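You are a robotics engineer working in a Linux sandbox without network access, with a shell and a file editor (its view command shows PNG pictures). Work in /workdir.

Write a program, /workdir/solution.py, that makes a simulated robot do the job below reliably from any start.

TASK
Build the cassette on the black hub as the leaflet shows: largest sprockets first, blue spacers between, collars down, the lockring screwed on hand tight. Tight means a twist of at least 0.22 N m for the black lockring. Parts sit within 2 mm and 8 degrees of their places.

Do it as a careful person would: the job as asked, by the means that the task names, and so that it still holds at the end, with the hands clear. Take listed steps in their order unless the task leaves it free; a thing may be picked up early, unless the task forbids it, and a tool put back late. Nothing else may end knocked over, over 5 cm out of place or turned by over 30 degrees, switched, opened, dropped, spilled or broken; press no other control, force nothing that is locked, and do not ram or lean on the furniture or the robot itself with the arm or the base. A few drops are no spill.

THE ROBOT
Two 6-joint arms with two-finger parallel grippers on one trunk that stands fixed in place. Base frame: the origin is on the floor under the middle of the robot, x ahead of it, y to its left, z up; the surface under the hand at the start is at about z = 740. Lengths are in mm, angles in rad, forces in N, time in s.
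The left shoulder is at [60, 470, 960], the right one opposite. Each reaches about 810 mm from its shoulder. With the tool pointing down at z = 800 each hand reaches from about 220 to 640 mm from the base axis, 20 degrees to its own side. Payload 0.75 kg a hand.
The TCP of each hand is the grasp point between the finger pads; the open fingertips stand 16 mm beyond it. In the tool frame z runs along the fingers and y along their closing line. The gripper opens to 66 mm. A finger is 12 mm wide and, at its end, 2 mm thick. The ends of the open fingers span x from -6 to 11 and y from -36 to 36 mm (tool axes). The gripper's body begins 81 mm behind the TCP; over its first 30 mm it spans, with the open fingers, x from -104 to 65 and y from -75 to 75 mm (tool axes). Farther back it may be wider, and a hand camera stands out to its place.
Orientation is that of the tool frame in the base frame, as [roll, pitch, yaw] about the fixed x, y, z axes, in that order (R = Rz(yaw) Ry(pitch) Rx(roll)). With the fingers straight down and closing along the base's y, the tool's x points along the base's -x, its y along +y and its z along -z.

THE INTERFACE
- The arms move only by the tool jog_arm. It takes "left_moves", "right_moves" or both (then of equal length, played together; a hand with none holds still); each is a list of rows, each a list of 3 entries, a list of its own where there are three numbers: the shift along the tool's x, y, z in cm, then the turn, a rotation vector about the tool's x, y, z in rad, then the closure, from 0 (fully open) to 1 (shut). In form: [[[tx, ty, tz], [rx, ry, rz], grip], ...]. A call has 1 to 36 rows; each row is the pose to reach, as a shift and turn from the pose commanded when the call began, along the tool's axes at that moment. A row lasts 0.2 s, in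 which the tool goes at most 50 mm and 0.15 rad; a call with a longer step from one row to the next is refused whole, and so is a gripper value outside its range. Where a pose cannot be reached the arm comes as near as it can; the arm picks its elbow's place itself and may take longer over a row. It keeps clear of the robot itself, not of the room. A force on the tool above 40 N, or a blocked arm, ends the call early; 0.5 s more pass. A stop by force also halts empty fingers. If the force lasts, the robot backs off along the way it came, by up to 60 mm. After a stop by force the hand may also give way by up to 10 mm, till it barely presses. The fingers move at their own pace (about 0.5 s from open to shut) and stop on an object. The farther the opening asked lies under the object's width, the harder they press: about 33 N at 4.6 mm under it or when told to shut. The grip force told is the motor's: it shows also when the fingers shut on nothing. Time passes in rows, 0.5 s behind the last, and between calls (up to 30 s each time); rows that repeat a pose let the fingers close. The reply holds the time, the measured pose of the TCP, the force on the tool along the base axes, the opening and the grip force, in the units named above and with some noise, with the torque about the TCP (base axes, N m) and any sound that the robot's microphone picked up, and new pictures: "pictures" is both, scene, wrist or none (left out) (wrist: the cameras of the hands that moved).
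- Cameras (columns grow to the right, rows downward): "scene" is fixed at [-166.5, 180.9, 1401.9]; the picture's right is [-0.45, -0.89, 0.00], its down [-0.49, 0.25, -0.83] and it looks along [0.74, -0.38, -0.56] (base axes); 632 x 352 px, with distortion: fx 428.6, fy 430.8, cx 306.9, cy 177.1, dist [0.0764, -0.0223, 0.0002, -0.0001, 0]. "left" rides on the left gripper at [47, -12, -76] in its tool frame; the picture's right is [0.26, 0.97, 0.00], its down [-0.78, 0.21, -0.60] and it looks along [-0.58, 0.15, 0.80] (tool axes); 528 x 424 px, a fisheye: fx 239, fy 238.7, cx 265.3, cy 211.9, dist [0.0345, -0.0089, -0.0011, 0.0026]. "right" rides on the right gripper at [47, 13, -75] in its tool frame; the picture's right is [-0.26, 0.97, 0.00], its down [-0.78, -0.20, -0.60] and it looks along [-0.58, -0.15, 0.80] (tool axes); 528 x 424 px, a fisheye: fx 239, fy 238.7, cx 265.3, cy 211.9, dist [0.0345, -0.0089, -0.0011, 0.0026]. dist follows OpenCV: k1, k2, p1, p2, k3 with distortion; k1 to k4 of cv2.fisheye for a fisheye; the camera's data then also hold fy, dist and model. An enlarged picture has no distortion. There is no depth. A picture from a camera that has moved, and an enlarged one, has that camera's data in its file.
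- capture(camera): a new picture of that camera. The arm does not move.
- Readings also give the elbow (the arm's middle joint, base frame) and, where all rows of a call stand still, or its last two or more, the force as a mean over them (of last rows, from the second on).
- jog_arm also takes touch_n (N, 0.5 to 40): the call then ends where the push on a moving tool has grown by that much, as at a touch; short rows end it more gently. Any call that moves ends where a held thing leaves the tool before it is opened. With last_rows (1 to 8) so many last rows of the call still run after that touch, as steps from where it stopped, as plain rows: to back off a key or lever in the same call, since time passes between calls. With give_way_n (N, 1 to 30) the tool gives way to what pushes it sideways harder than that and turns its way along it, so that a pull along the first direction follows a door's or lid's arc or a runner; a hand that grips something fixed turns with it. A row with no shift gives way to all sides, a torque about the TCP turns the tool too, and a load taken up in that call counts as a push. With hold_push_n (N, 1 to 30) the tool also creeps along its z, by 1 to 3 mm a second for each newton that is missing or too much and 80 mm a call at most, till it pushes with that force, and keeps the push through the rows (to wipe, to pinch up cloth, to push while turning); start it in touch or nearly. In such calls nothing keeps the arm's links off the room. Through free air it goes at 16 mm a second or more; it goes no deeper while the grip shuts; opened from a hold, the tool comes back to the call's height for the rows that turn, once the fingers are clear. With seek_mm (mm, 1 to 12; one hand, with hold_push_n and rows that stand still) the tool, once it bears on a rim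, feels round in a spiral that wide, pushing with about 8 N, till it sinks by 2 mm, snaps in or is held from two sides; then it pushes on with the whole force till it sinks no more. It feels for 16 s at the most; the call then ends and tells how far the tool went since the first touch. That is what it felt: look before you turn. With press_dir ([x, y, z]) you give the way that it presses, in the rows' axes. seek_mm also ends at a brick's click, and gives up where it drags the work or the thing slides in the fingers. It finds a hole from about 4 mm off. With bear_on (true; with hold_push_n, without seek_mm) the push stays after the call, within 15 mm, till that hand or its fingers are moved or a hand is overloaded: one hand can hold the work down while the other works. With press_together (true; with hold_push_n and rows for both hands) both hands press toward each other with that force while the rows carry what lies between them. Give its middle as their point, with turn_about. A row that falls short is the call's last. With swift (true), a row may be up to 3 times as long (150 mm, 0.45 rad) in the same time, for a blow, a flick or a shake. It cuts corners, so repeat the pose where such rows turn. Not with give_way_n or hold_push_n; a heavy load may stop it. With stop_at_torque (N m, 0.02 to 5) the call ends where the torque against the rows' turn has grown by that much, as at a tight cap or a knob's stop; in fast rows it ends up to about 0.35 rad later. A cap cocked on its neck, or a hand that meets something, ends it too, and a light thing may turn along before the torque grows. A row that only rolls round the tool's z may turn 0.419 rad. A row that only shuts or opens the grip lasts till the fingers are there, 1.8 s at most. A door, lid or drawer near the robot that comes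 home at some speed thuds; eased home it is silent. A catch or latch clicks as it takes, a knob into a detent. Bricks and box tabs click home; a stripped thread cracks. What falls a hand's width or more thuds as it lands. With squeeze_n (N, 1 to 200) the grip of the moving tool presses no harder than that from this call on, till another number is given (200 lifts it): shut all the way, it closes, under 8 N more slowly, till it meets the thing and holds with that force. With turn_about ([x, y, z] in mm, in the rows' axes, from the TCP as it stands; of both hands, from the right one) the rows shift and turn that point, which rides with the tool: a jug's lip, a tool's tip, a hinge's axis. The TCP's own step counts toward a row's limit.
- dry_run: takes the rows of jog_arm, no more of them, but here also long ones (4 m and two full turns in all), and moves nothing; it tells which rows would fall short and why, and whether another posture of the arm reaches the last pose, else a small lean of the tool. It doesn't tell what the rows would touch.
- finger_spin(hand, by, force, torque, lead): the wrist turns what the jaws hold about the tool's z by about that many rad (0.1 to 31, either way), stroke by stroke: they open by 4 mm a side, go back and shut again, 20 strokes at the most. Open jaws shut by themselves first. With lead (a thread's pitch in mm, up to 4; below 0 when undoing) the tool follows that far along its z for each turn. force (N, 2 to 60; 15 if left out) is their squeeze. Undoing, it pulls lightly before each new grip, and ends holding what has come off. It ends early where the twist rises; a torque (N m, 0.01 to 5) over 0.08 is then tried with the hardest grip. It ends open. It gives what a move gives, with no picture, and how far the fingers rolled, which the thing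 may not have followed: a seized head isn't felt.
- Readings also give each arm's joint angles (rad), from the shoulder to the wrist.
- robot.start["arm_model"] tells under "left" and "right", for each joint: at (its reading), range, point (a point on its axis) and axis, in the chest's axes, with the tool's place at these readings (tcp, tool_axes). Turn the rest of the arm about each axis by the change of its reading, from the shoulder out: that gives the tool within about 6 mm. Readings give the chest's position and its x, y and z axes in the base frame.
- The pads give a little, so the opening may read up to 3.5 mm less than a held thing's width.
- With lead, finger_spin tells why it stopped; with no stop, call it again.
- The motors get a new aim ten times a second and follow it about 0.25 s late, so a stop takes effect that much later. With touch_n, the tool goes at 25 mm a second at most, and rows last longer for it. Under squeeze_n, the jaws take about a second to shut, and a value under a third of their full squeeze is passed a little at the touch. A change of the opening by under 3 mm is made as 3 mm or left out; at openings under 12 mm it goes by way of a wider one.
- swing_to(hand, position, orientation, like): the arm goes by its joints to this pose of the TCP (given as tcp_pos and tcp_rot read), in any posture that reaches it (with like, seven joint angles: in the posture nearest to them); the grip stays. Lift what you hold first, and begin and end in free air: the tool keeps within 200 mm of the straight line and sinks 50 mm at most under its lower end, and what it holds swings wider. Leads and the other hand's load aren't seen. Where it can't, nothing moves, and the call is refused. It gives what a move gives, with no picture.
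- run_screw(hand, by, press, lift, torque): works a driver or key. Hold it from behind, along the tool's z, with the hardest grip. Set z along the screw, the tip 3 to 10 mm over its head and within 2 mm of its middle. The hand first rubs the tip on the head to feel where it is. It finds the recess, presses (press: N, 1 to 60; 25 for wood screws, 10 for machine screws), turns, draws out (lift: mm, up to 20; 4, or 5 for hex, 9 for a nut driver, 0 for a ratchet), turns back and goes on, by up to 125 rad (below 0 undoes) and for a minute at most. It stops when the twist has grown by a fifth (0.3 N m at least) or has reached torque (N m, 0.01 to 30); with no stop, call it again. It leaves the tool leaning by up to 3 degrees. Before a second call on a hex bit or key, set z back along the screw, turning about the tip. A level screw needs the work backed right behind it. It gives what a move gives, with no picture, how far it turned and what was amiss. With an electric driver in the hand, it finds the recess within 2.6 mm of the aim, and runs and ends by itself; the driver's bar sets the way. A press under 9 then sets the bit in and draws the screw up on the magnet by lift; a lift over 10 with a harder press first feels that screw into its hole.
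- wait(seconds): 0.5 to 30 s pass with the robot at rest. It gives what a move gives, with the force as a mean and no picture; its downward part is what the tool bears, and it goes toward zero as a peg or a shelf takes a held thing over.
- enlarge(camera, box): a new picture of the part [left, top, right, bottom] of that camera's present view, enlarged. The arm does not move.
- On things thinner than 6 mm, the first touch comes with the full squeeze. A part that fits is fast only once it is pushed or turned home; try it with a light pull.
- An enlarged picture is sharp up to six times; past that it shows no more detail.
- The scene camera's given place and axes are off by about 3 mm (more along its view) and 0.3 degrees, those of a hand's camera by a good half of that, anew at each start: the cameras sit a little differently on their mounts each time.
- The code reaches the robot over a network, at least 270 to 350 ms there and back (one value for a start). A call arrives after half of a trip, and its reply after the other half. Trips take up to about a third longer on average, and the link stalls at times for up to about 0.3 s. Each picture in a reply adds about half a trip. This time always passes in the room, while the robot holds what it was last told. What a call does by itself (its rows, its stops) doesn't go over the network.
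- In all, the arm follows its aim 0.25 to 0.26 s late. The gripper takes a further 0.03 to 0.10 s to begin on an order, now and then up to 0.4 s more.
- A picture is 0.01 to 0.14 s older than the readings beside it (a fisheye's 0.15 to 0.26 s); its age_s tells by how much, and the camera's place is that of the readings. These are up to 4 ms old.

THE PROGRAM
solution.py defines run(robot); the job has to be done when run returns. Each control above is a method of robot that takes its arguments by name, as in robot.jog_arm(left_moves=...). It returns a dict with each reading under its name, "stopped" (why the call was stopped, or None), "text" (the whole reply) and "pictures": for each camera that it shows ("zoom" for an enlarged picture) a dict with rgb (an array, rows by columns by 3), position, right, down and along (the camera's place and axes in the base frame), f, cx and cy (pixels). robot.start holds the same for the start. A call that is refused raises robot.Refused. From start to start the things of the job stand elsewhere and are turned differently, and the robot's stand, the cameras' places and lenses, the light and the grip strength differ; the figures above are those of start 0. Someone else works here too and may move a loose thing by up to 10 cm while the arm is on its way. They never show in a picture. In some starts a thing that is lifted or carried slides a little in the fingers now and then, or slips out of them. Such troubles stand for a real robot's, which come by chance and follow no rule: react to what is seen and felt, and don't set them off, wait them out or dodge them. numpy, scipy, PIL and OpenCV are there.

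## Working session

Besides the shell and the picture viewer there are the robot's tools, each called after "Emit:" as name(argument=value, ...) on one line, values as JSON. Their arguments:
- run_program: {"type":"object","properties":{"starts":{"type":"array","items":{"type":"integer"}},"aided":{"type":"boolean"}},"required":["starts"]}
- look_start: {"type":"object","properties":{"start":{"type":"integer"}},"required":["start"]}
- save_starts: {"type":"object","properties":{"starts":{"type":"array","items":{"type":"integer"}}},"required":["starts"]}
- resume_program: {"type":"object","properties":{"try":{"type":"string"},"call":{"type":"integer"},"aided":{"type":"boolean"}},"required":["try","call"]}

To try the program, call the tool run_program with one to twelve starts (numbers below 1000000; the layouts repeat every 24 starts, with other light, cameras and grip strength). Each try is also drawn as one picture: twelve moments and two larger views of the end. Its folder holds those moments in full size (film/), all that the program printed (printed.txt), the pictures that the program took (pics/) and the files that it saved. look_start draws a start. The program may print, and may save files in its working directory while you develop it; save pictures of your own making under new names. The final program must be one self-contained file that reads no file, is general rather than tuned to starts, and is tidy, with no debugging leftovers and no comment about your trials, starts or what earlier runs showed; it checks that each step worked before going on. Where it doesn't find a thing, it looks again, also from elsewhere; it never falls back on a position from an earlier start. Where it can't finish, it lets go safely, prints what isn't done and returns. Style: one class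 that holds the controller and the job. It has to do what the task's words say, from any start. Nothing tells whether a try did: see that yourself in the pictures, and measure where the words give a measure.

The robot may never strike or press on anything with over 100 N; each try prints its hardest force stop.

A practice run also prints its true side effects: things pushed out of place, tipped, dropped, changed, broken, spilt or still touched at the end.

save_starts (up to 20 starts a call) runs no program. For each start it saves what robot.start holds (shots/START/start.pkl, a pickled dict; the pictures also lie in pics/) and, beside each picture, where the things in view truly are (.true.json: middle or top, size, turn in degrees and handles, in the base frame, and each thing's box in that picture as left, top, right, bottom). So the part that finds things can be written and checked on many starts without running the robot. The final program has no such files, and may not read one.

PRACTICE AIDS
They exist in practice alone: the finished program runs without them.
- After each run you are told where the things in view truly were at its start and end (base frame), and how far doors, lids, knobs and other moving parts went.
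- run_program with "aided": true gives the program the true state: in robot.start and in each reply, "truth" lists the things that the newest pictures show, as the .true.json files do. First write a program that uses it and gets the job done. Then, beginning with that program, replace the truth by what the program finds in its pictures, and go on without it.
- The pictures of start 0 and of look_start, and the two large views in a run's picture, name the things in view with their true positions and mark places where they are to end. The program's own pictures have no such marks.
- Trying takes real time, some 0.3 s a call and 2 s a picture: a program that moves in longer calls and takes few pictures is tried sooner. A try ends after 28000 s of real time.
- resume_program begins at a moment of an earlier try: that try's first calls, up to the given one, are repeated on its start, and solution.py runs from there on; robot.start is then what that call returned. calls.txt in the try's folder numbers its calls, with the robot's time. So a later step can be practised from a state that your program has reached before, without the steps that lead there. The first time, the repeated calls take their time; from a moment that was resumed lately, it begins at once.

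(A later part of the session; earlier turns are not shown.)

```bash
cd /workdir && cat src/m_job.py
```

```text
# ---------------------------------------------------------------- the robot and the job

# How far each joint hangs from its aim at rest, and how far it trails while it moves.
SAG = np.array([0.0, 0.175, 0.11, 0.0, 0.0, 0.0]) * DEG
FRICTION = np.array([0.13, 0.145, 0.09, 0.2, 0.25, 0.2]) * DEG
# Within its friction a joint creeps toward its aim, with these time constants (s).
CREEP = np.array([4.0, 35.0, 6.0, 4.0, 4.0, 4.0])
SHOULDER = np.array([0, 0.1, 0, 0, 0, 0]) * DEG
GOOD_FIT = 0.25  # the share of an outline that a picture has to confirm
STROKE = 55  # degrees that the hand turns to either side when it screws
TIGHT = 0.42  # N m at the wrist at which screwing stops
TIGHT_ENOUGH = 0.29  # N m at the wrist, whose own friction is part of it, for a grip that slips sooner
POOR_GRASP = 0.004  # the score under which a part is first drawn to a better place
MEETING_POINT = np.array([340.0, -20.0, 930.0])  # where a part changes hands


class CassetteJob:
    """Holds the robot, what is known about the bench and the arms, and the steps of the job.

    A step that goes wrong raises InterruptedError and is tried again; RuntimeError ends the job."""

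    def __init__(self, robot):
        self.robot = robot
        self.reply = robot.start
        self.errors = {hand: ERROR_MEAN.copy() for hand in SIDE}
        self.places = {}
        self.parts = cassette_parts()
        self.hub = None
        self.random = np.random.default_rng(0)
        self.arms = {}
        for hand in SIDE:
            q = read_joints(hand, robot.start)
            mount = inverse(forward(hand, q)) @ picture_pose(robot.start["pictures"][hand])
            self.arms[hand] = Record(q=q, aim=q, offset=np.zeros(6), closure=0.0, mount=mount, load=None, held=None)

    # ------------------------------------------------------------ moving

    def note(self, reply):
        self.reply = reply
        for hand, arm in self.arms.items():
            arm.q = read_joints(hand, reply)
        return reply

    def tool(self, hand):
        return true_tool(hand, self.arms[hand].q, self.errors[hand])

    def joints(self, hand, T):
        q = true_joints(hand, T, self.errors[hand])
        if joint_margin(q) < 0.03:
            raise InterruptedError(f"a pose is out of the {hand} arm's reach")
        return q

    def opening(self, hand):
        return self.reply[hand + "_opening"]

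    def lag_scale(self, hand, q, extra=1.0):
        """Friction and sag at the shoulder and the elbow grow with the weight that they bear."""
        load = self.arms[hand].load
        torques = weight_torques(hand, q, extra * load.mass if load else 0.0)
        return np.r_[1.0, np.maximum(torques, 1.0), 1.0, 1.0, 1.0]

    def resting_aim(self, hand, q):
        return q - SAG * self.lag_scale(hand, q, 1.6) - self.arms[hand].offset

    def leading_aim(self, hand, q, speed):
        """The aim at which the joints pass q at this speed."""
        band = FRICTION * self.lag_scale(hand, q)
        return self.resting_aim(hand, q) + np.clip(CREEP * speed, -band, band)

    def fix_aim(self, hand, aim):
        """Gives the arm an absolute aim, so that later relative rows start from a known one."""
        T, self.arms[hand].aim = forward(hand, aim), aim
        self.note(self.robot.swing_to(hand=hand, position=T[:3, 3].tolist(), like=np.insert(aim, 2, 0).tolist(),
                                      orientation=Rotation.from_matrix(T[:3, :3]).as_euler("xyz").tolist()))

    def play(self, hand, aims, **options):
        """Sends the arm through these joint aims, with more put between those too far apart for one row."""
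        arm, fine = self.arms[hand], []
        for a, b in zip([arm.aim] + aims, aims):
            step = inverse(forward(hand, a)) @ forward(hand, b)
            count = int(max(np.linalg.norm(step[:3, 3]) / 42, np.linalg.norm(rotvec(step)) / 0.135)) + 1
            fine += [a + (b - a) * (k + 1) / count for k in range(count)]
        for k in range(0, len(fine), 24):
            steps = [inverse(forward(hand, arm.aim)) @ forward(hand, aim) for aim in fine[k:k + 24]]
            rows = [[(step[:3, 3] / 10).tolist(), rotvec(step).tolist(), arm.closure] for step in steps]
            reply = self.note(self.robot.jog_arm(**{hand + "_moves": rows}, **options))
            arm.aim = fine[k:k + 24][-1]
            trouble = reply["stopped"] or next((key for key in reply if "out of reach" in key), None)
            if trouble:
                self.fix_aim(hand, self.resting_aim(hand, arm.q))
            self.check_loads()
            if trouble:
                raise InterruptedError(trouble)

    def check_loads(self):
        for hand, arm in self.arms.items():
            part = arm.load
            if part and self.opening(hand) < 0.25:
                arm.load, part.state = None, "lost"
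                part.pose = blend(part.pose, self.tool(hand) @ arm.held, 0.3)
                raise InterruptedError(f"the {part.name} left the fingers")
            if part:
                part.pose = self.tool(hand) @ arm.held

    def follow(self, hand, path, rest=True):
        """Makes the joints themselves run through path, a pose a row."""
        arm = self.arms[hand]
        speeds = np.diff([arm.q] + path, axis=0) / 0.2
        aims = [self.leading_aim(hand, q, speed) for q, speed in zip([arm.q] + path, [speeds[0], *speeds])]
        self.play(hand, aims + ([aims[-1], self.resting_aim(hand, path[-1])] if rest else []))

    def swing(self, hand, q):
        """Goes to q along a straight line of the joints, starting and ending gently."""
        start = self.arms[hand].q
        poses = [forward(hand, start + (q - start) * share) for share in np.linspace(0, 1, 9)]
        steps = [inverse(a) @ b for a, b in zip(poses, poses[1:])]
        longest = max(max(np.linalg.norm(s[:3, 3]) / 36, np.linalg.norm(rotvec(s)) / 0.125) for s in steps)
        count = int(max(8 * longest, np.abs(q - start).max() / 0.14)) + 1
        shares = np.cumsum(np.r_[0.3, 0.7, np.ones(count - 1), 0.6, 0.25, 0.08])
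        self.follow(hand, [start + (q - start) * share / shares[-1] for share in shares])

    def glide(self, hand, goal, step, rest=True):
        """Takes the tool straight to goal, by so many mm a row."""
        start = self.tool(hand)
        off = inverse(start) @ goal
        count = int(max(np.linalg.norm(off[:3, 3]), 200 * np.linalg.norm(rotvec(off))) / step) + 1
        self.follow(hand, [self.joints(hand, blend(start, goal, (k + 1) / count)) for k in range(count)], rest)

    def creep(self, hand, goal):
        """One step of feedback on the joint readings toward the joints goal; it learns where the joints hang."""
        arm = self.arms[hand]
        before, band = arm.q, FRICTION * self.lag_scale(hand, goal)
        miss = goal - before
        limit = band * np.where(np.abs(miss) > 0.2 * DEG, 0.95, 0.7)
        lead = np.clip(miss * (CREEP - 1) / 3, -limit, limit)
        self.play(hand, [self.resting_aim(hand, goal) + lead])
        arm.offset += np.r_[1, 0, 1, 1, 1, 1] * 0.15 * np.clip((arm.q - before) * CREEP - miss - lead, -band, band)

    def settle(self, hand, goal, point, sideways, heights, lift=0.0, tries=12):
        """Creeps till this point of the tool is within sideways mm of where the pose goal puts it, and within
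        heights above that.  With lift, the shoulder alone keeps the tool so many mm higher."""
        q, aim = self.joints(hand, goal), carry(goal, point)
        rise = carry(true_tool(hand, q - SHOULDER, self.errors[hand]), point) - aim
        for k in range(tries):
            miss = carry(self.tool(hand), point) - aim
            across = np.linalg.norm(miss - rise * miss[2] / rise[2])
            if across < sideways + 0.025 * k and heights[0] < miss[2] < heights[1]:
                break
            self.creep(hand, q - SHOULDER * lift / rise[2])
        say('    settled', k, across, miss[2])  # dev

    def rest(self, hand):
        self.play(hand, [self.resting_aim(hand, self.arms[hand].q)] * 2)

    def grip(self, hand, width, squeeze=200):
        """Opens or shuts the fingers while the arm rests where it is; returns the opening."""
        arm = self.arms[hand]
        arm.closure = float(np.clip(1 - width / OPEN_WIDTH, 0, 1))
        self.play(hand, [self.resting_aim(hand, arm.q)] * 3, squeeze_n=squeeze)
        return self.opening(hand)

    # ------------------------------------------------------------ keeping clear of things

    def body(self, hand, q):
        """Balls that cover the arm at the joints q, with its load."""
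        arm = self.arms[hand]
        balls = arm_balls(hand, q, self.errors[hand], self.opening(hand))
        if not arm.load:
            return balls
        return np.vstack([balls, part_balls(arm.load, true_tool(hand, q, self.errors[hand]) @ arm.held)])

    def things(self, but=None, hub=True):
        """What stands on the bench: the slabs, the parts, and the hub with what is on it."""
        balls = [[[*carry(self.hub, (0, 0, -z)), r] for z, r in ((10, 20), (40, 28), (75, 26), (120, 35)) if hub or z > 99]]
        balls += [part_balls(part, part.pose) for part in self.parts if part is not but
                  and (part.state in ("home", "found") or part.state == "fitted" and hub)]
        return Record(balls=np.vstack(balls), boxes=bench_boxes(self.places, self.parts),
                      front=leaflet_front(self.places, self.parts))

    def obstacles(self, hand):
        return beside(self.things(), self.body(OTHER[hand], self.arms[OTHER[hand]].q))

    def route(self, hand, goal):
        """The stops of a short, low and near way to the joints goal that keeps clear of things."""
        others, start = self.obstacles(hand), self.arms[hand].q
        ends = [clearance(self.body(hand, q), others) - 3 for q in (start, goal)]

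        def shortfall(stops, limit):
            path = [a + (b - a) * share for a, b in zip(stops, stops[1:])
                    for share in np.linspace(0, 1, 4 + int(np.abs(b - a).max() / 0.05))]
            lack = 0.0
            for q in self.random.permutation(path):
                wanted = min(20, ends[0] + 50 * np.abs(q - start).max(), ends[1] + 50 * np.abs(q - goal).max())
                lack = max(lack, wanted - clearance(self.body(hand, q), others))
                if lack > limit:
                    break
            return lack

        def clear_of(q, up, back):
            return np.clip(q + np.r_[0, -(up + back) / 550, back / 350, 0, 0, 0], *(JOINT_RANGE + (0.1, -0.1)).T)

        def effort(stops):
            held = self.arms[hand].held[:3, 3] if self.arms[hand].load else np.zeros(3)
            far, _, high = np.max([carry(forward(hand, a + (b - a) * share), held) for a, b in zip(stops, stops[1:])
                                   for share in np.linspace(0, 1, 5)], 0)
            return far / 50 + high / 100 + (0.3 + np.abs(np.diff(stops, axis=0) * (3, 3, 2, 1, 1, 1)).max(1)).sum()

        middle, park = (start + goal) / 2, self.park_joints(hand)
        vias = [[clear_of(q, up, back) for q in via] for up in (20, 50, 90, 130, 170, 230) for back in (0, 80, 180)
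                for via in ([goal], [start], [middle], [start, goal], [start, middle, goal])]
        vias += [[], [park], [clear_of(start, 80, 0), park, clear_of(goal, 80, 0)]]
        ways = sorted(([start] + via + [goal] for via in vias), key=effort)
        best, least = ways[0], np.inf
        for stops in ways:
            lack = shortfall(stops, least)
            if lack < least:
                best, least = stops, lack
            if lack <= 0:
                break
        if least > 0: say('  route lacks', hand, least, len(best), np.array(ends))  # dev
        return best[1:]

    def travel(self, hand, goal):
        self.arms[hand].offset = np.zeros(6)
        if np.abs(goal - self.arms[hand].q).max() > 0.03:
            for q in self.route(hand, goal):
                self.swing(hand, q)

    @staticmethod
    def park_joints(hand):
        return joints_for(hand, shift(300, -420 * SIDE[hand], 1080) @ POINT_DOWN)

    def park(self, hand):
        self.travel(hand, self.park_joints(hand))

    def ease(self, hand, T, others, opening):
        """Up to 1, how comfortably the arm holds the tool at T; below 0 if it cannot."""
        q = true_joints(hand, T, self.errors[hand])
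        if joint_margin(q) < 0.15:
            return -1.0
        room = clearance(np.delete(arm_balls(hand, q, self.errors[hand], opening), FINGER_TIPS, 0), others)
        margin = min(joint_margin(q), JOINT_RANGE[1, 1] - q[1])
        return min(margin / 0.7, room / 15, 1.0) * (1 - 0.05 * (abs(q[3]) + abs(q[5])))

    # ------------------------------------------------------------ looking

    def look(self, hand):
        arm = self.arms[hand]
        arm.lens = make_view(self.robot.capture(camera=hand)["pictures"][hand], hand, arm.q)
        return self.placed(arm.lens)

    def placed(self, view):
        view.T = true_camera(view, self.errors[view.hand])
        mask_fingers(view, [corners for hand in SIDE for corners in finger_corners(self.tool(hand), self.opening(hand))])
        return view

    def zoom(self, hand, point, radius):
        """An enlarged picture of the ball of this radius about point."""
        arm = self.arms[hand]
        T = self.tool(hand) @ nudged(arm.mount, self.errors[hand][14:20])
        sight = unit(point - T[:3, 3])
        across = unit(np.cross(sight, T[:3, 1]))
        ring = level(np.arange(8) * np.pi / 4)[:, :2] @ [across, np.cross(sight, across)]
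        pixels = project(arm.lens, point + radius * ring, T)
        size = np.array(arm.lens.rgb.shape[1::-1])
        box = np.r_[np.clip(pixels.min(0), 0, size - 40), np.clip(pixels.max(0), 40, size)]
        picture = self.robot.enlarge(camera=hand, box=[int(round(v)) for v in box])["pictures"]["zoom"]
        return self.placed(make_view(picture, hand, arm.q, arm.lens.balance))

    def camera_joints(self, hand, point, sight, distance, above, step):
        """All joints that put the camera so far from point, looking along sight, with point above the picture's middle."""
        sight = unit(sight)
        across = unit(np.cross(sight, (0.3, 0.2, 0.1)))
        eye = pose(np.c_[across, np.cross(sight, across), sight], point - distance * sight)
        to_tool = turn((-above, 0, 0)) @ inverse(self.arms[hand].mount)
        options = [true_joints(hand, eye @ turn_z(angle * DEG) @ to_tool, self.errors[hand]) for angle in range(0, 360, step)]
        return [q for q in options if joint_margin(q) > 0.12 and abs(q[3]) < 2]

    def viewpoint(self, hand, point, sights, distance):
        """Joints at which the camera looks at point along one of these sights, the earlier ones preferred."""
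        others, now, options = self.obstacles(hand), self.arms[hand].q, []
        for k, sight in enumerate(sights):
            for q in self.camera_joints(hand, point, sight, distance, 22 * DEG, 15):
                room = clearance(self.body(hand, q), others)
                if joint_margin(q) > 0.2 and room > 15:
                    options.append((q, min(joint_margin(q), 0.55) + min(room, 35) / 100 - 0.3 * k / len(sights)
                                    - 0.06 * np.abs(q - now).max()))
        return max(options, key=second, default=(None, 0))[0]

    def aim_camera(self, hand, point, sights, distance):
        q = self.viewpoint(hand, point, sights, distance)
        if q is None:
            raise InterruptedError(f"the {hand} camera has no room to look")
        self.travel(hand, q)

    @staticmethod
    def slant_sights(hand, point, lean, first=0):
        out = outward(hand, point)
        return [lean * level(out + (first + a) * DEG) - UP for a in (0, 30, -30, 60, -60, 100, -100)]

    # ------------------------------------------------------------ finding the things on the bench

    def overview(self, names):
        """Looks over the bench, from one place after another, till one picture shows these slabs."""
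        for x, y, z in ((350, -140, 1080), (400, -60, 1120), (330, -220, 1100), (300, -100, 1150)):
            self.swing("right", self.joints("right", shift(x, y, z) @ POINT_DOWN))
            view = self.look("right")
            places = find_slabs([view])
            if all(name in places for name in names):
                return view, places
        raise InterruptedError("the boards and the hub's foot are not all to be seen")

    def survey(self):
        """Finds the board, the holder and the hub's foot, and calibrates each arm on them."""
        self.swing("left", self.park_joints("left"))
        view, self.places = self.overview(SLABS)
        views = [view]
        adjust_bench(views, self.places, self.errors, (12, 8, 5, 3))
        for hand, name in (("right", "board"), ("left", "holder")):
            point = np.r_[(self.places["foot"][:2] + self.places[name][:2]) / 2, TABLE_Z]
            out = level(outward(hand, point))
            side = np.cross(UP, out) * SIDE[hand]
            for lean, sideways, distance, roll in ((0.3, 0, 340, 0), (0.5, 0.5, 340, 1.3), (1.1, 0, 340, 0.2),
                                                   (0.5, -0.5, 340, -1.3), (0.15, 0, 300, -2.2)):
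                options = self.camera_joints(hand, point, lean * out + sideways * side - UP, distance, 18 * DEG, 6)
                if options:
                    self.swing(hand, min(options, key=lambda q: abs(q[5] - roll) + 0.4 * abs(q[3])))
                    views.append(self.look(hand))
                    align_view(views[-1], self.places)
                    counts = adjust_bench(views, self.places, self.errors, (8, 4, 2.5))
            self.swing(hand, self.park_joints(hand))
            say('survey', hand, [tuple(c.values()) for c in counts])  # dev
            own = [count for view, count in zip(views, counts) if view.hand == hand]
            if sum(count[name] >= 15 and count["foot"] >= 8 for count in own) < 3:
                raise InterruptedError(f"the pictures of the {name} do not agree")
        for name in ("board", "holder"):
            self.put_slab(name, self.places[name])

    def put_slab(self, name, place):
        self.places[name] = place
        for part in self.parts:
            if part.slab == name and part.state == "home":
                part.pose = slab_pose(place) @ part.home

    def find_slab(self, name):
        """Looks for a slab that is no longer where it was."""
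        for hand in SIDE:
            self.park(hand)
        view, places = self.overview([name])
        old = self.places[name]
        place = np.r_[places[name][:2], old[2] + wrap(places[name][2] - old[2], np.pi)]
        self.put_slab(name, fit_slab(view, name, place))
        say('slab', name, self.places[name] - old)  # dev

    def find_hub(self):
        """Measures the top of the freehub and the direction of its ribs."""
        self.hub = slab_pose(self.places["foot"]) @ shift(0, 0, HUB_HEIGHT)
        top = self.hub[:3, 3]
        rounds, ribs = hub_outlines()
        for first in (0, 40, -40):
            self.aim_camera("right", top, self.slant_sights("right", top, 0.75, first), 150)
            view = self.zoom("right", top - 10 * UP, 36)
            T = match(view, rounds, deeper(view, self.hub, np.arange(-9, 9.1, 1.5)), 10)
            T = match(view, ribs, [T @ turn_z(k * DEG) for k in range(-20, 20, 2)], 0.4)
            T, share = refine([view], np.vstack([rounds, ribs]), T, [2, 2, 2, 0, 0, 0.05])
            say('hub', T[:3, 3], (inverse(self.hub) @ T)[:3, 3], rotvec(inverse(self.hub) @ T) / DEG, share)  # dev
            if share > 0.45:
                self.hub = T
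                return
        raise InterruptedError("the freehub is not to be seen over its foot")

    def see_hub(self, view, covers):
        """The hub's pose as this view shows it behind these covers and the parts on it, and how well it fits."""
        view.covers = covers + [part_cover(part, part.pose) for part in self.parts if part.state == "fitted"][-3:]
        outline = np.vstack(hub_outlines())
        T = match(view, outline, deeper(view, self.hub, np.arange(-6, 6.1, 2)), 9)
        return refine([view], outline, T, [2, 2, 2, 0.001, 0.001, 0.001])
```

```bash
cd /workdir && sed -n 1,330p src/n_job.py
```

```text
    # ------------------------------------------------------------ searching for a part

    def look_from(self, point, sights, distance):
        """The hand whose camera can look at point along one of its sights, and its joints; the other hand parks."""
        for hand in sorted(SIDE, key=lambda hand: np.linalg.norm(point - shoulder(hand))):
            self.park(OTHER[hand])
            q = self.viewpoint(hand, point, sights(hand), distance)
            if q is not None:
                return hand, q
        return None, None

    def sightings(self, part):
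        """Views and poses that may show the part: on the hub and all over the bench, each place from three sides."""
        last, top = part.pose[:3, 3], self.hub[:3, 3]
        cells = [np.array([x, y, TABLE_Z + 5.0]) for x, y in product((-70, 0, 70), repeat=2)]
        stations = [(*last[:2], 0)] + list(product((300, 470, 640), range(-540, 301, 200), [0]))
        areas = [([top - 20 * UP], 190)] + [([station + cell for cell in cells], 270) for station in stations]
        visits = [(np.linalg.norm((np.mean(points, 0) - last)[:2]) + 70 * k, points, distance, lean, first)
                  for points, distance in areas for k, (lean, first) in enumerate(((0.3, 0), (0.7, -70), (0.7, 70)))]
        for _, points, distance, lean, first in sorted(visits, key=lambda visit: visit[0]):
            middle = np.mean(points, 0)
            hand, q = self.look_from(middle, lambda hand: self.slant_sights(hand, middle, lean, first)
                                     + self.slant_sights(hand, middle, lean + 0.4), distance)
            for point in sorted(points, key=lambda point: np.linalg.norm(point - last)) if hand else []:
                self.park(OTHER[hand])
                self.travel(hand, q)
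                view = self.zoom(hand, point + 15 * UP, part.radius + 50)
                for other in self.parts:
                    if other is not part and other.state in ("home", "found"):
                        mask_part(view, other)
                T, share = spot(view, part, point, 45)
                say('  spot', point, T[:3, 3], T[:3, 2], share)  # dev
                keep(view, 'spot', part, T if share > 0.22 else None)  # dev
                if share > GOOD_FIT + 0.03:
                    yield view, T

    def confirm(self, part, first_view, T):
        """The part's pose in a nearer picture from another side, or None if that does not show it."""
        centre, normal = T[:3, 3], T[:3, 2]
        before = unit(centre - first_view.T[:3, 3])
        sights = [unit(lean * level(a * DEG) - UP) for lean in (0.3, 0.65, 1.1) for a in range(0, 360, 30)]
        sights = sorted((sight for sight in sights if sight @ before < 0.93 and abs(sight @ normal) > 0.45),
                        key=lambda sight: abs(abs(sight @ normal) - 0.85) + 0.5 * sight[2])
        hand, q = self.look_from(centre, lambda hand: sights, 180)
        if hand is None:
            return T
        self.travel(hand, q)
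        view, plate = self.zoom(hand, centre, part.radius + 16), T @ shift(0, 0, part.rim)
        T, share = max((close_in(view, part, guess) for guess in (plate, mirrored(first_view, plate))), key=second)
        say('  confirm', T[:3, 3], T[:3, 2], share)  # dev
        keep(view, 'confirm', part, T)  # dev
        return T if share > GOOD_FIT + 0.05 else None

    def search(self, part):
        """Finds a part that was dropped or moved."""
        for view, rough in self.sightings(part):
            T = self.confirm(part, view, rough)
            if T is None:
                continue
            part.state, part.pose, part.tried = "found", T, []
            on_hub = inverse(self.hub) @ T
            if (np.linalg.norm(on_hub[:2, 3]) < 4 and abs(on_hub[2, 2]) > 0.995
                    and on_hub[2, 3] - part.height / 2 < max(-3, part.bottom + 2)):
                self.count_as_fitted(part, 40 * DEG * round(np.arctan2(on_hub[1, 0], on_hub[0, 0]) / (40 * DEG)))
            return
        raise RuntimeError(f"the {part.name} is nowhere to be seen")

    # ------------------------------------------------------------ picking a part up

    def best_heading(self, part, T):
        """The turn about the hub, in steps of one spline, that suits the grasp T best, with its ease."""
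        others, opening = self.things(part, hub=False), 10 if part.hand == "left" else 2 * part.radius
        turns = [(a, self.ease(part.hand, self.hub @ shift(0, 0, -5) @ turn_z(a) @ T, others, opening))
                 for a in np.arange(0, 360, 40 if part.teeth else 10) * DEG]
        above = shift(0, 0, self.hover_gap(part) + 12 + part.height / 2)
        return max(((a, ease) for a, ease in turns if ease > 0 and joint_margin(
            true_joints(part.hand, self.hub @ above @ turn_z(a) @ T, self.errors[part.hand])) > 0.08),
            key=second, default=(0.0, -1.0))

    def best_grasp(self, part, where, hand, grasps, others, least=0.0):
        """The grasp that suits the hand best, both with the part at where and at the hub, and its score."""
        best, detour = None, 0.1 if hand == part.hand else 0.2
        for grasp in grasps:
            T, own = where @ grasp.T, grasp.own and hand == part.hand
            worth = grasp.worth * 0.3 ** sum(alike(T, U, 25) for U in part.tried)
            if worth * (1.2 if own else detour) <= least:
                continue
            here = self.ease(hand, T, others, grasp.spread)
            if worth * here * (1.2 if own else detour) <= least:
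                continue
            tips = finger_points(T @ shift(0, 0, -2.2 * grasp.press), (grasp.width, grasp.spread))
            here = min(here, self.ease(hand, T @ shift(0, 0, -grasp.back), others, grasp.spread),
                       clearance(tips, others) / 2.5)
            score = worth * here * detour
            if own and worth * here * 1.2 > least:
                grasp.at_hub = grasp.at_hub or self.best_heading(part, grasp.T)[1]
                score = max(score, worth * (min(here, grasp.at_hub) + 0.2 * here * grasp.at_hub))
            if score > least:
                best, least = grasp, score
                grasp.here = here  # dev
        return best, least

    def look_close(self, part, hand, grasp):
        """Measures the part from beside the place where the fingers start toward it.  False if it is not there."""
        ready, others = part.pose @ grasp.T @ shift(0, 0, -grasp.back), self.obstacles(hand)
        poses = [ready, ready @ shift(15, 0, -15)]
        if grasp.kind == "face":
            poses = [ready @ shift(0, SIDE[hand] * y, -back) for y in (90, -110, 60, -80) for back in (0, 30)]
        eases = [min(self.ease(hand, T, others, grasp.spread), 0.4) - 0.03 * k for k, T in enumerate(poses)]
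        for k in np.argsort(eases)[::-1][:2]:
            if eases[k] < -0.2 and grasp.kind == "face":
                break
            self.travel(hand, self.joints(hand, poses[k]))
            view = self.zoom(hand, part.pose[:3, 3], part.radius + 12)
            guesses = [part.pose]
            if part.state == "held":
                held = self.arms[OTHER[hand]].held
                guesses += [part.pose @ inverse(held) @ pivoted(held, a * DEG) for a in range(-45, 46, 10)]
            guesses = [T for guess in guesses for T in deeper(view, guess, (0, -5, 5, -10, 10))]
            tilt = 0.05 if part.state != "home" else 0.002 if part.slab == "board" else 0.01
            found, share = find_part(view, part, guesses, 13, 20, [2, 2, 2, tilt, tilt])
            say('  close', (inverse(part.pose) @ found)[:3, 3], rotvec(inverse(part.pose) @ found) / DEG, share)  # dev
            keep(view, 'close', part, found)  # dev
            if share > GOOD_FIT:
                if part.state == "home":
                    self.put_slab(part.slab, self.places[part.slab] + np.r_[(found - part.pose)[:2, 3], 0])
                if part.state == "held":
                    self.arms[OTHER[hand]].held = inverse(self.tool(OTHER[hand])) @ found
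                part.pose = found
                return True
        return False

    def reach(self, hand, goal, grasp):
        """Moves the tool along its axis to goal."""
        tips = (0, 0, FINGER_END)
        self.glide(hand, goal @ shift(0, 0, -grasp.back), 12)
        self.glide(hand, goal @ shift(0, 0, -3 - grasp.press), 4)
        if grasp.press:
            self.settle(hand, goal, tips, 0.7, (3, 7), 5)
        self.settle(hand, goal, tips, 0.7, (-2, 2) if grasp.kind == "face" else (-0.6, 0.6))

    def take(self, part, hand, planned, others):
        """Moves the open fingers onto the part, near the pose planned, and shuts them."""
        near = [grasp for grasp in part.grasps if alike(part.pose @ grasp.T, planned, 25)]
        arm, grasp = self.arms[hand], self.best_grasp(part, part.pose, hand, near, others)[0]
        if grasp is None:
            raise InterruptedError(f"there is no room to grip the {part.name} as planned")
        say('  take', hand, grasp.kind, grasp.own, grasp.press, grasp.worth, grasp.here, grasp.at_hub)  # dev
        goal = part.pose @ grasp.T
        part.tried.append(goal)
        if abs(self.opening(hand) - grasp.spread) > 3:
            self.grip(hand, grasp.spread)
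        self.reach(hand, goal, grasp)
        opening = self.grip(hand, 0)
        say('  gripped', opening, self.reply[hand + '_gripper_force'], (inverse(goal) @ self.tool(hand))[:3, 3], self.reply[hand + '_ft_force'])  # dev
        if not 0.6 * grasp.width - 0.8 < opening < grasp.width + 4:
            self.let_go(hand, grasp.spread, grasp.back)
            raise InterruptedError(f"the fingers missed the {part.name}")
        arm.load, arm.held = part, inverse(self.tool(hand)) @ part.pose
        part.state, part.holder, part.grasp, part.tried, part.tries = "held", hand, grasp, [], 0

    def let_go(self, hand, opening, back):
        self.arms[hand].load = None
        self.grip(hand, opening)
        self.glide(hand, self.tool(hand) @ shift(0, 0, -back), 4)

    def best_hand(self, part, where, grasps, least=0.0):
        """The hand and the grasp that suit the part best where it rests, and their score."""
        best = None, None
        for hand in (part.hand, OTHER[part.hand]):
            grasp, least = self.best_grasp(part, where, hand, grasps, self.things(part), least)
            best = (hand, grasp) if grasp else best
        return *best, least

    def drag_steps(self, part, least):
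        """Free shifts of the part to where its grasp scores over least or, with no grasp, toward an arm; best first."""
        others, steps = self.things(part), []
        allowed = overlap(part, part.pose, others) + 6
        for way, length in product(level(np.arange(0, 360, 20) * DEG), (25, 50, 80)):
            path = [pose(p=share * length * way) @ part.pose for share in np.linspace(0, 1, 7)]
            if all(overlap(part, T, others) < allowed for T in path):
                score = min(self.best_hand(part, levelled(path[-1]), part.grasps[::5], least)[2], 5 * POOR_GRASP)
                before, after = (min(np.linalg.norm(T[:3, 3] - shoulder(hand)) for hand in SIDE) for T in path[::6])
                if score > least or not least and before - after > 10:
                    steps.append((length * way, score * (1 - length / 300) + 1e-6 * (before - after)))
        return [step for step, _ in sorted(steps, key=second, reverse=True)]

    def plan_drag(self, part, least):
        """The hand, the hook and the tool's shift for the best of these shifts that an arm can make."""
        others = self.things(part)

        def score(hand, hook, step):
            return self.best_grasp(part, pose(p=step) @ part.pose, hand, [hook], others)[1]

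        options = [(hand, hook) for hand, hook in product(SIDE, hooks(part)) if score(hand, hook, np.zeros(3)) > 0]
        for step in self.drag_steps(part, least):
            best, most = None, 0.0
            for hand, hook in options:
                pull = step + hook.slack * unit(step)
                if all(score(hand, hook, share * pull) > most for share in (1, 0, 0.33, 0.67)):
                    best, most = (hand, hook, pull), min(score(hand, hook, share * pull) for share in (1, 0, 0.33, 0.67))
            if best:
                return best
        return None

    def drag(self, part, hand, hook, step):
        """Draws the part over the bench with the shut fingers."""
        say('  drag', hand, hook.worth, (part.pose @ hook.T)[:3, 2], (part.pose @ hook.T)[:3, 0], step)  # dev
        self.park(OTHER[hand])
        self.grip(hand, 36)
        seen, part.state = self.look_close(part, hand, hook), "lost"
        if seen:
            goal = part.pose @ hook.T
            self.grip(hand, 0)
            self.reach(hand, goal, hook)
            self.glide(hand, pose(p=step) @ goal, 3)
            say('  dragged', (inverse(pose(p=step) @ goal) @ self.tool(hand))[:3, 3], self.reply[hand + '_ft_force'])  # dev
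            part.pose = pose(p=step) @ part.pose
            self.glide(hand, self.tool(hand) @ shift(0, 0, -hook.back), 4)

    def fetch(self, part):
        """Picks the part up from where it rests."""
        for looked_again in (False, True):
            hand, grasp, score = self.best_hand(part, part.pose, part.grasps)
            plan = part.state == "found" and score < POOR_GRASP and self.plan_drag(part, 2 * score)
            if plan:
                self.drag(part, *plan)
                raise InterruptedError(f"the {part.name} lay where it could not be gripped")
            if grasp is None:
                part.state = "lost"
                raise InterruptedError(f"there is no room to grip the {part.name}")
            say('  grasp', hand, grasp.kind, grasp.own, grasp.press, grasp.worth, grasp.here, grasp.at_hub, score * 100)  # dev
            planned = part.pose @ grasp.T
            part.tried.append(planned)
            self.park(OTHER[hand])
            self.grip(hand, grasp.spread)
            seen = self.look_close(part, hand, grasp)
            part.tried.pop()
            if seen:
                break
            if looked_again or part.state == "found":
                part.state = "lost"
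                raise InterruptedError(f"the {part.name} is not in its place")
            self.find_slab(part.slab)
        rise = 30 if part.state == "home" and part.slab == "board" else 55
        self.take(part, hand, planned, self.things(part))
        self.lift(hand, rise)

    def lift(self, hand, rise):
        """Raises the tool, and draws it in as far as the arm's reach asks."""
        inward = -level(outward(hand, self.tool(hand)[:3, 3]))
        goals = [pose(p=rise * UP + step * inward) @ self.tool(hand) for step in (0, 10, 25)]
        self.glide(hand, max(goals, key=lambda T: min(0.1, joint_margin(true_joints(hand, T, self.errors[hand])))), 6)

    # ------------------------------------------------------------ changing hands

    def can_slide(self, part):
        """Whether the part is held so that it can be slid on the hub."""
        tool = inverse(self.arms[part.holder].held)
        tips = carry(tool, [(x, 0, FINGER_END) for x in np.linspace(*FINGER_EDGES, 5)])
        bore_free = part.hand == "right" or np.linalg.norm(tips[:, :2], axis=1).min() > 19
        return part.holder == part.hand and part.grasp.own and bore_free and self.best_heading(part, tool)[1] > 0

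    def beside_hand(self, part, hand, q):
        return beside(self.things(), arm_balls(hand, q, self.errors[hand], self.opening(hand)))

    def hand_over(self, part):
        """Passes the part to the other hand, in the air between the arms."""
        giver, taker = part.holder, OTHER[part.holder]
        arm, given, things = self.arms[giver], part.grasp, self.things()
        grasps = [grasp for grasp in part.grasps if grasp.own and taker == part.hand or grasp.kind == "face"]
        plan, score = None, 0.0
        for R in Rotation.random(500, self.random).as_matrix():
            T = pose(R, MEETING_POINT) @ inverse(arm.held)
            if self.ease(giver, T, things, self.opening(giver)) > 0.55:
                q = self.joints(giver, T)
                grasp, score = self.best_grasp(part, T @ arm.held, taker, grasps, self.beside_hand(part, giver, q), score)
                plan, score = ((q, grasp), 1.1 * score) if grasp else (plan, score)
        if plan is None:
            raise InterruptedError(f"the {part.name} cannot change hands")
        q, grasp = plan
        say('  meeting', taker, grasp.kind, grasp.own, grasp.worth, grasp.here, grasp.at_hub, score, q / DEG)  # dev
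        self.park(taker)
        self.grip(taker, grasp.spread)
        self.travel(giver, q)
        self.rest(giver)
        planned = part.pose @ grasp.T
        if not self.look_close(part, taker, grasp):
            raise InterruptedError(f"the {part.name} is not to be seen in the fingers")
        self.take(part, taker, planned, self.beside_hand(part, giver, arm.q))
        self.let_go(giver, given.spread, given.back)
        self.park(giver)

    def put_down(self, part):
        """Lays the held part on a free place of the bench, as flat as the grasp allows."""
        hand, things, options = part.holder, self.things(), []
        tool = inverse(self.arms[hand].held)
        for R in Rotation.random(3000, self.random).as_matrix():
            height = part.radius * np.hypot(*R[2, :2]) + part.height / 2
            T = pose(R, (self.random.uniform(270, 420), self.random.uniform(-350, 250), TABLE_Z + height + 1))
            if (self.ease(hand, T @ tool, things, self.opening(hand)) > 0.4
                    and clearance(part_balls(part, shift(0, 0, 25) @ T) + (0, 0, 0, 15), things) > 0):
                options.append((T @ tool, -height))
        if not options:
            raise RuntimeError(f"there is no room to put the {part.name} down")
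        goal = max(options, key=second)[0]
        self.park(OTHER[hand])
        self.travel(hand, self.joints(hand, shift(0, 0, 25) @ goal))
        self.glide(hand, goal, 2)
        part.state = "lost"
        self.let_go(hand, part.grasp.spread, part.grasp.back)

    # ------------------------------------------------------------ sliding a part on

    @staticmethod
    def hover_gap(part):
        """How far over the hub's top the held part leaves the camera a view of it."""
        return 30 if part.kind == "lockring" else 14

    def over_hub(self, part, gap):
        """The tool's pose that holds the part in line with the splines, its underside gap mm over the hub's top."""
        return part.target @ shift(0, 0, gap + part.height / 2) @ inverse(self.arms[part.hand].held)

    def offset(self, part):
        """Where the middle of the held part's underside is, from the hub's top."""
        return carry(inverse(part.target) @ self.tool(part.hand) @ self.arms[part.hand].held, (0, 0, -part.height / 2))

    def measure_held(self, part, reach):
        """Finds the held part and the hub in one picture of the right camera."""
```

```bash
cd /workdir && sed -n 330,620p src/n_job.py; cat src/z_dev.py
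```

```text
        """Finds the held part and the hub in one picture of the right camera."""
        arm, tool = self.arms[part.hand], self.tool(part.hand)
        guess = tool @ arm.held
        centre = guess[:3, 3] - (14 if part.kind == "lockring" else 4) * UP
        view = self.zoom("right", centre, max(part.radius + 5 + reach / 2, 34))
        view.covers = [hub_cover(self.hub)]
        T, share = find_part(view, part, deeper(view, guess, (-2, 0, 2)), reach, 4, [2, 2, 2, 0.01, 0.01])
        if share < 0.4 or part.teeth and reach > 5:
            say('    wide', share)  # dev
            pivots = [0] if part.hand == "left" else range(-20, 21, 10)
            guesses = [U for a in pivots for U in deeper(view, tool @ pivoted(arm.held, a * DEG), (-5, 0, 5))]
            T, share = max((T, share), find_part(view, part, guesses, 15, 20, [3, 3, 3, 0.05, 0.05]), key=second)
        hub, hub_share = self.see_hub(view, [part_cover(part, T)])
        keep(view, 'held', part, T, hub)  # dev
        say('  held', (inverse(guess) @ T)[:3, 3], rotvec(inverse(guess) @ T) / DEG, share, 'hub', hub[:3, 3] - self.hub[:3, 3], hub_share)  # dev
        if share < GOOD_FIT:
            raise InterruptedError(f"the {part.name} is not to be seen in the fingers")
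        arm.held = inverse(tool) @ T
        hub = hub if hub_share > 0.3 else part.target @ turn_z(-part.heading)
        part.heading += 40 * DEG * round(rotvec(inverse(part.target) @ T)[2] / (40 * DEG))
        part.target = hub @ turn_z(part.heading)
        say('       off', self.offset(part), rotvec(inverse(part.target) @ T) / DEG)  # dev
        return hub_share > 0.3

    def bring(self, part):
        """Carries the part over the hub and measures both."""
        hand, gap = part.hand, self.hover_gap(part)
        self.park(OTHER[hand])
        for first in (0, 90):
            part.heading = self.best_heading(part, inverse(self.arms[hand].held))[0]
            part.target = self.hub @ turn_z(part.heading)
            self.travel(hand, self.joints(hand, self.over_hub(part, gap + 12)))
            self.glide(hand, self.over_hub(part, gap), 3)
            if hand == "left":
                top = self.hub[:3, 3]
                self.aim_camera("right", top + 5 * UP, [-UP] + self.slant_sights("right", top, 0.15, first), 150)
            if self.measure_held(part, 10):
                return
        raise InterruptedError("the freehub is not to be seen")

    def line_up(self, part):
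        hand, middle = part.hand, self.arms[part.hand].held[:3, 3]
        self.glide(hand, self.over_hub(part, 8), 2)
        self.settle(hand, self.over_hub(part, 0), middle, 0.8, (2, 9), 5, 6)
        self.rest(hand)
        self.measure_held(part, 3)
        self.settle(hand, self.over_hub(part, -0.5), middle, 0.3, (0.5, 6), 3, 18)

    def press(self, part, depth, shifts):
        """Lowers the part by the shoulder alone till it would be depth mm deep, through these (x, y, twist) shifts."""
        hand, held = part.hand, self.arms[part.hand].held
        touch = self.over_hub(part, -0.5)
        higher = true_tool(hand, self.joints(hand, touch) - SHOULDER, self.errors[hand])
        sink = SHOULDER / (higher @ held - touch @ held)[2, 3]
        start, aims = -self.offset(part)[2], []
        for k, (x, y, twist) in enumerate(shifts):
            T = part.target @ shift(x, y, part.height / 2 - 0.5) @ turn_z(twist) @ inverse(held)
            q = self.joints(hand, T) + sink * (min(start + k + 1, depth) - 0.5)
            aims.append(self.leading_aim(hand, q, SHOULDER * 10))
        self.play(hand, aims)
        say('  pressed', self.offset(part), self.reply[hand + '_ft_force'], self.opening(hand))  # dev

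    def release_level(self, part):
        """How deep the held part's underside can go before the fingers meet the parts below."""
        if part.hand == "left":
            return part.release
        tips = carry(inverse(self.arms["right"].held), [(x, 0, FINGER_END) for x in FINGER_EDGES])
        return part.bottom + max(0.0, -part.height / 2 - tips[:, 2].min())

    def entered(self, part):
        """Whether the held part is past the chamfers at the top of the hub."""
        return self.offset(part)[2] < max(-3.0, self.release_level(part) + 0.9)

    def enter(self, part):
        """Presses the part onto the splines, with small circles if it does not go by itself."""
        self.press(part, 8, [(0, 0, 0)] * 12)
        centre, angles = np.zeros(2), np.arange(1, 13) * np.pi / 5
        fade = np.minimum(1, np.arange(11, -1, -1) / 2)
        for radius in (1.0, 1.5, 2.0):
            if self.entered(part):
                break
            centre = 0.7 * centre - 2 * self.offset(part)[:2]
            circle_shifts = centre + radius * fade[:, None] * level(angles)[:, :2]
            self.press(part, 8, np.c_[circle_shifts, fade * radius * DEG * np.sin(2 * angles)])
        self.measure_held(part, 3)
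        return self.entered(part) and np.linalg.norm(self.offset(part)[:2]) < 1.5

    def slide_on(self, part):
        hand = part.hand
        self.bring(part)
        mark(self, 'brought ' + part.name)  # dev
        if not self.can_slide(part):
            raise InterruptedError(f"the {part.name} has slid in the fingers")
        for _ in range(3):
            self.line_up(part)
            if self.enter(part):
                break
        else:
            raise InterruptedError(f"the {part.name} does not go onto the hub")
        if self.offset(part)[2] > self.release_level(part) + 1.5:
            self.glide(hand, self.over_hub(part, self.release_level(part) + 0.5), 1.5, rest=False)
            say('  lowered', self.release_level(part), self.offset(part), self.reply[hand + '_ft_force'])  # dev
        depth, width = self.offset(part)[2], self.opening(hand)
        self.count_as_fitted(part, part.heading)
        if hand == "left":
            self.let_go(hand, width + 8, 72 - part.grip)
        else:
            self.arms[hand].load = None
            self.grip(hand, width + 12)
            self.glide(hand, shift(0, 0, 14 - depth) @ self.tool(hand), 4)

    def count_as_fitted(self, part, heading):
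        part.state, part.pose = "fitted", self.hub @ turn_z(heading) @ shift(0, 0, part.bottom + part.height / 2)

    def height_over_seat(self, part):
        """How far the highest side of the part on the hub is above its seat; None if the part cannot be made out."""
        top = self.hub[:3, 3]
        view = self.zoom("right", top + part.bottom * UP / 2, max(part.radius + 8, 38))
        hub, hub_share = self.see_hub(view, [])
        hub = hub if hub_share > 0.3 else self.hub
        view.covers = [hub_cover(hub)]
        seat = hub @ inverse(self.hub) @ part.pose
        guesses = [shift(0, 0, z) @ seat for z in np.arange(-1, 2 - part.bottom)]
        T, share = find_part(view, part, guesses, 0.3, 1, [0.4, 0.4, 2, 0.05, 0.05])
        keep(view, 'seat', part, T, hub)  # dev
        off = inverse(seat) @ T
        say('  seat', off[:3, 3], rotvec(off) / DEG, share, 'hub', hub[:3, 3] - self.hub[:3, 3], hub_share)  # dev
        return off[2, 3] + 17 * np.linalg.norm(rotvec(off)[:2]) if share > 0.2 else None

    def push_down(self, part):
        """Pushes the part to its seat with the fingertips astride the hub."""
        top = self.hub[:3, 3]
        astride = pose(p=top) @ turn_z(outward("right", top)) @ pinch(14, 0, 0)
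        self.park("left")
        self.grip("right", 39)
        self.travel("right", self.joints("right", shift(0, 0, 25) @ astride))
        self.glide("right", shift(0, 0, 8) @ astride, 3)
        self.settle("right", shift(0, 0, 6) @ astride, (0, 0, FINGER_END), 0.5, (-1, 3))
        self.glide("right", shift(0, 0, part.bottom + part.height - 4) @ astride, 1)
        self.glide("right", shift(0, 0, 14) @ astride, 4)

    def check_seat(self, part):
        """Makes sure that the part is on the hub and all the way down."""
        top = self.hub[:3, 3]
        for attempt, first in enumerate((0, 50, -50, 0)):
            if attempt or part.hand == "left":
                self.park("left")
                self.aim_camera("right", top - 10 * UP, self.slant_sights("right", top, 0.6, first), 150)
            height = self.height_over_seat(part)
            if height is not None and height < (4.5 if part.kind == "spacer" else 1.5):
                return
            if height is not None and attempt in (1, 2):
                self.push_down(part)
        part.state = "lost"
        raise InterruptedError(f"the {part.name} is not on its seat")

    # ------------------------------------------------------------ screwing the lockring on

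    def see_lockring(self, ring):
        """Measures the lockring on the hub; returns the height of its middle over the top of the freehub."""
        view = self.zoom("right", ring.pose[:3, 3], 30)
        T, share = find_part(view, ring, deeper(view, ring.pose, (-2, 0, 2)), 5, 0, [2, 2, 2, 0.01, 0.01])
        keep(view, 'ring', ring, T)  # dev
        say('  ring', (inverse(self.hub) @ T)[:3, 3], T[:3, 2], share)  # dev
        if share < GOOD_FIT:
            ring.state = "lost"
            raise InterruptedError("the lockring is not to be seen on the hub")
        ring.pose = T
        return T[2, 3] - self.hub[2, 3]

    def round_lockring(self, ring, angle, lift=0.0):
        """The tool across the lockring's head, turned by angle degrees from the way that the arm points."""
        middle = ring.pose[:3, 3]
        return pose(p=middle + lift * UP) @ turn_z(outward("right", middle) + angle * DEG) @ pinch(14, 6.0, 1.5)

    def sweep(self, ring, start, end, lift, rest=True):
        """Turns the tool about the hub's axis; returns the twist that the wrist then feels (N m)."""
        angles = np.linspace(start, end, int(abs(end - start) / 7) + 2)[1:]
        self.follow("right", [self.joints("right", self.round_lockring(ring, a, lift)) for a in angles], rest)
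        return -np.dot(self.reply["right_moment"], self.tool("right")[:3, 2])

    def tighten(self, ring):
        """Runs the lockring down with a light grip, which slips at the end, then twists it home with a firm one."""
        if np.linalg.norm(self.tool("right")[:2, 3] - ring.pose[:2, 3]) > 15 or self.opening("right") < 45:
            self.park("left")
            self.grip("right", 52)
            self.travel("right", self.joints("right", self.round_lockring(ring, 0, 25)))
        self.glide("right", self.round_lockring(ring, 0), 3)
        self.sweep(ring, 0, STROKE, 0)
        heights, lift, firm = [], 0.0, False
        for stroke in range(24):
            if stroke % 3 == 0 or firm:
                heights.append(self.see_lockring(ring))
            if stroke > 8 and heights[-1] > max(heights[0] - 0.7, 3.2):
                ring.state = "found"
                raise InterruptedError("the lockring's thread has not taken")
            lift += 0.6 * (self.round_lockring(ring, STROKE) - self.tool("right"))[2, 3]
            self.settle("right", self.round_lockring(ring, STROKE), (0, 0, FINGER_END), 1.5, (-1.2, 1.5))
            if abs(self.grip("right", 0, 200 if firm else 20) - 2 * ring.radius + 1) > 2.5:
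                raise InterruptedError("the fingers missed the lockring")
            angle, twists = STROKE, [0.0]
            while angle > -STROKE and twists[-1] < TIGHT:
                step = 4 if firm else 2 * STROKE
                twists.append(self.sweep(ring, angle, angle - step, lift - 1.5, rest=False))
                angle -= step
            say('  stroke', stroke, firm, np.array(twists), self.reply['right_ft_force'][2], self.reply['right_gripper_force'])  # dev
            self.grip("right", 52)
            if firm and (twists[-1] >= TIGHT or np.sort(twists)[-3] >= TIGHT_ENOUGH):
                self.glide("right", self.round_lockring(ring, angle, 20), 4)
                if self.see_lockring(ring) > 3.2:
                    raise RuntimeError("the lockring is tight before it is down")
                return
            self.sweep(ring, angle, STROKE, lift)
            firm = twists[-1] > 0.17 or heights[-1] < 1.6
        raise InterruptedError("the lockring does not get tight")

    # ------------------------------------------------------------ the job

    def mount(self, part):
        """Takes one part from whatever state it is in to its place."""
        if part.state == "held":
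            part.tries += 1
            if part.tries > 2:
                self.put_down(part)
        if part.state == "lost":
            self.search(part)
        if part.state in ("home", "found"):
            self.fetch(part)
        for _ in range(3):
            if part.state == "held" and not self.can_slide(part):
                self.hand_over(part)
        if part.state == "held":
            self.slide_on(part)
        if part.kind == "lockring":
            self.tighten(part)
        else:
            self.check_seat(part)
        mark(self, 'done ' + part.name)  # dev

    def back_off(self):
        """Frees the hands after a trouble: an empty one opens and draws back, one that holds a part lifts it."""
        for hand, arm in sorted(self.arms.items(), key=lambda item: item[1].load is not None):
            if arm.load:
                self.lift(hand, 15 + max(0.0, 10 - carry(inverse(self.hub), arm.load.pose[:3, 3])[2])
                          * (np.linalg.norm((arm.load.pose - self.hub)[:2, 3]) < 20))
            elif self.tool(hand)[2, 3] < 1000:
                self.let_go(hand, max(self.opening(hand) + 12 * (arm.closure == 1), 12), 30)

    def insist(self, attempts, step, *arguments):
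        for attempt in range(attempts):
            try:
                if attempt:
                    with suppress(InterruptedError):
                        self.back_off()
                return step(*arguments)
            except (InterruptedError, self.robot.Refused) as trouble:
                print("Trouble:", trouble)
                say("TROUBLE", trouble)  # dev
                reason = trouble
        raise RuntimeError(reason)

    def clear_hands(self):
        for hand, arm in self.arms.items():
            if arm.load:
                self.put_down(arm.load)
            self.park(hand)

    def build(self):
        done = 0
        try:
            for hand in SIDE:
                self.fix_aim(hand, self.arms[hand].q)
            self.insist(4, self.survey)
            self.insist(4, self.find_hub)
            mark(self, 'surveyed')  # dev
            for part in self.parts:
                self.insist(12, self.mount, part)
                done += 1
            print("The cassette is built and its lockring is tight.")
        except RuntimeError as reason:
            print(f"Not done, because {reason}. Still to fit:", ", ".join(part.name for part in self.parts[done:]))
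        if self.hub is not None:
            with suppress(RuntimeError):
                self.insist(3, self.clear_hands)


def run(robot):
    CassetteJob(robot).build()


import pickle, traceback, time
np.set_printoptions(linewidth=200, suppress=True, precision=2)
LOG = []
OUT = open('dev.txt', 'w')
def say(*a):
    print(*[round(float(x), 2) if isinstance(x, (float, np.floating)) else x for x in a], file=OUT, flush=True)
class Spy:
    def __init__(self, robot):
        self._r = robot; self.start = robot.start; self.Refused = robot.Refused; self.n = 0
    def __getattr__(self, name):
        def call(**k):
            r = getattr(self._r, name)(**k); self.n += 1
            LOG.append((name, k, {a: b for a, b in r.items() if a not in ('text', 'pictures')}))
            if r.get('stopped') or any('reach' in a for a in r): say('call', self.n, name, 't', r.get('t'), 'STOP', r.get('stopped'), [(a, r[a]) for a in r if 'reach' in a], r.get('left_tcp_pos'), r.get('right_tcp_pos'))
            if r.get('heard'): say('call', self.n, 'heard', r['heard'])
            return r
        return call
VIEWS = []
T0 = time.time()
def keep(view, tag, part=None, T=None, hub=None):
    d = next((d for d in VIEWS[::-1] if d['id'] == id(view)), None)
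    if d is not None and tag == 'spot' and T is None: d['rgb'] = cv2.resize(d['rgb'], None, fx=1/3, fy=1/3, interpolation=cv2.INTER_AREA)
    if d is not None: d.update(tag=tag, part=part and part.name, fit=T, hub=hub, covers=view.covers, guess=None if part is None else part.pose)
def mark(job, name):
    say('##', name, 'call', job.robot.n, 't', job.reply.get('t'), 'real', int(time.time() - T0))
    state = {k: v for k, v in vars(job).items() if k != 'robot' and not callable(v)}
    state['reply'] = {k: v for k, v in job.reply.items() if k != 'pictures'}
    state['arms'] = {h: Record(**vars(a)) for h, a in job.arms.items()}
    for a in state['arms'].values():
        if hasattr(a, 'lens'): a.lens = Record(**{**vars(a.lens), 'rgb': np.zeros(a.lens.rgb.shape, bool)[..., :1], 'free': None, 'maps': None})
    pickle.dump(state, open('state_%d.pkl' % job.robot.n, 'wb'))
def dev(job_steps, resume=None):
    def run(robot):
        if resume:
            job = CassetteJob.__new__(CassetteJob); vars(job).update(pickle.load(open('/workdir/runs/%s/state_%d.pkl' % resume, 'rb')))
            job.robot = Spy(robot); job.robot.n = resume[1]
        else:
            job = CassetteJob(Spy(robot))
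        def placed(v, _f=job.placed):
            v = _f(v); d = {k: x for k, x in vars(v).items() if k not in ('free', 'maps')}; d['rgb'] = np.clip(v.rgb * v.balance + 0.5, 0, 255).astype('u1'); d['call'] = job.robot.n
            d['tools'] = {h: job.tool(h) for h in SIDE}; d['open'] = {h: job.reply[h + '_opening'] for h in SIDE}; d['id'] = id(v)
            VIEWS.append(d); return v
        job.placed = placed
        try:
            job_steps(job)
        except Exception:
            print(traceback.format_exc()[-1500:]); say('CRASH', traceback.format_exc()[-1500:])
        say('## end call', job.robot.n, 't', job.reply.get('t'), 'real', int(time.time() - T0))
        pickle.dump(dict(log=LOG, views=VIEWS, errors=job.errors, places=job.places, hub=job.hub), open('log.pkl', 'wb'))
    return run
run = dev(CassetteJob.build)
```

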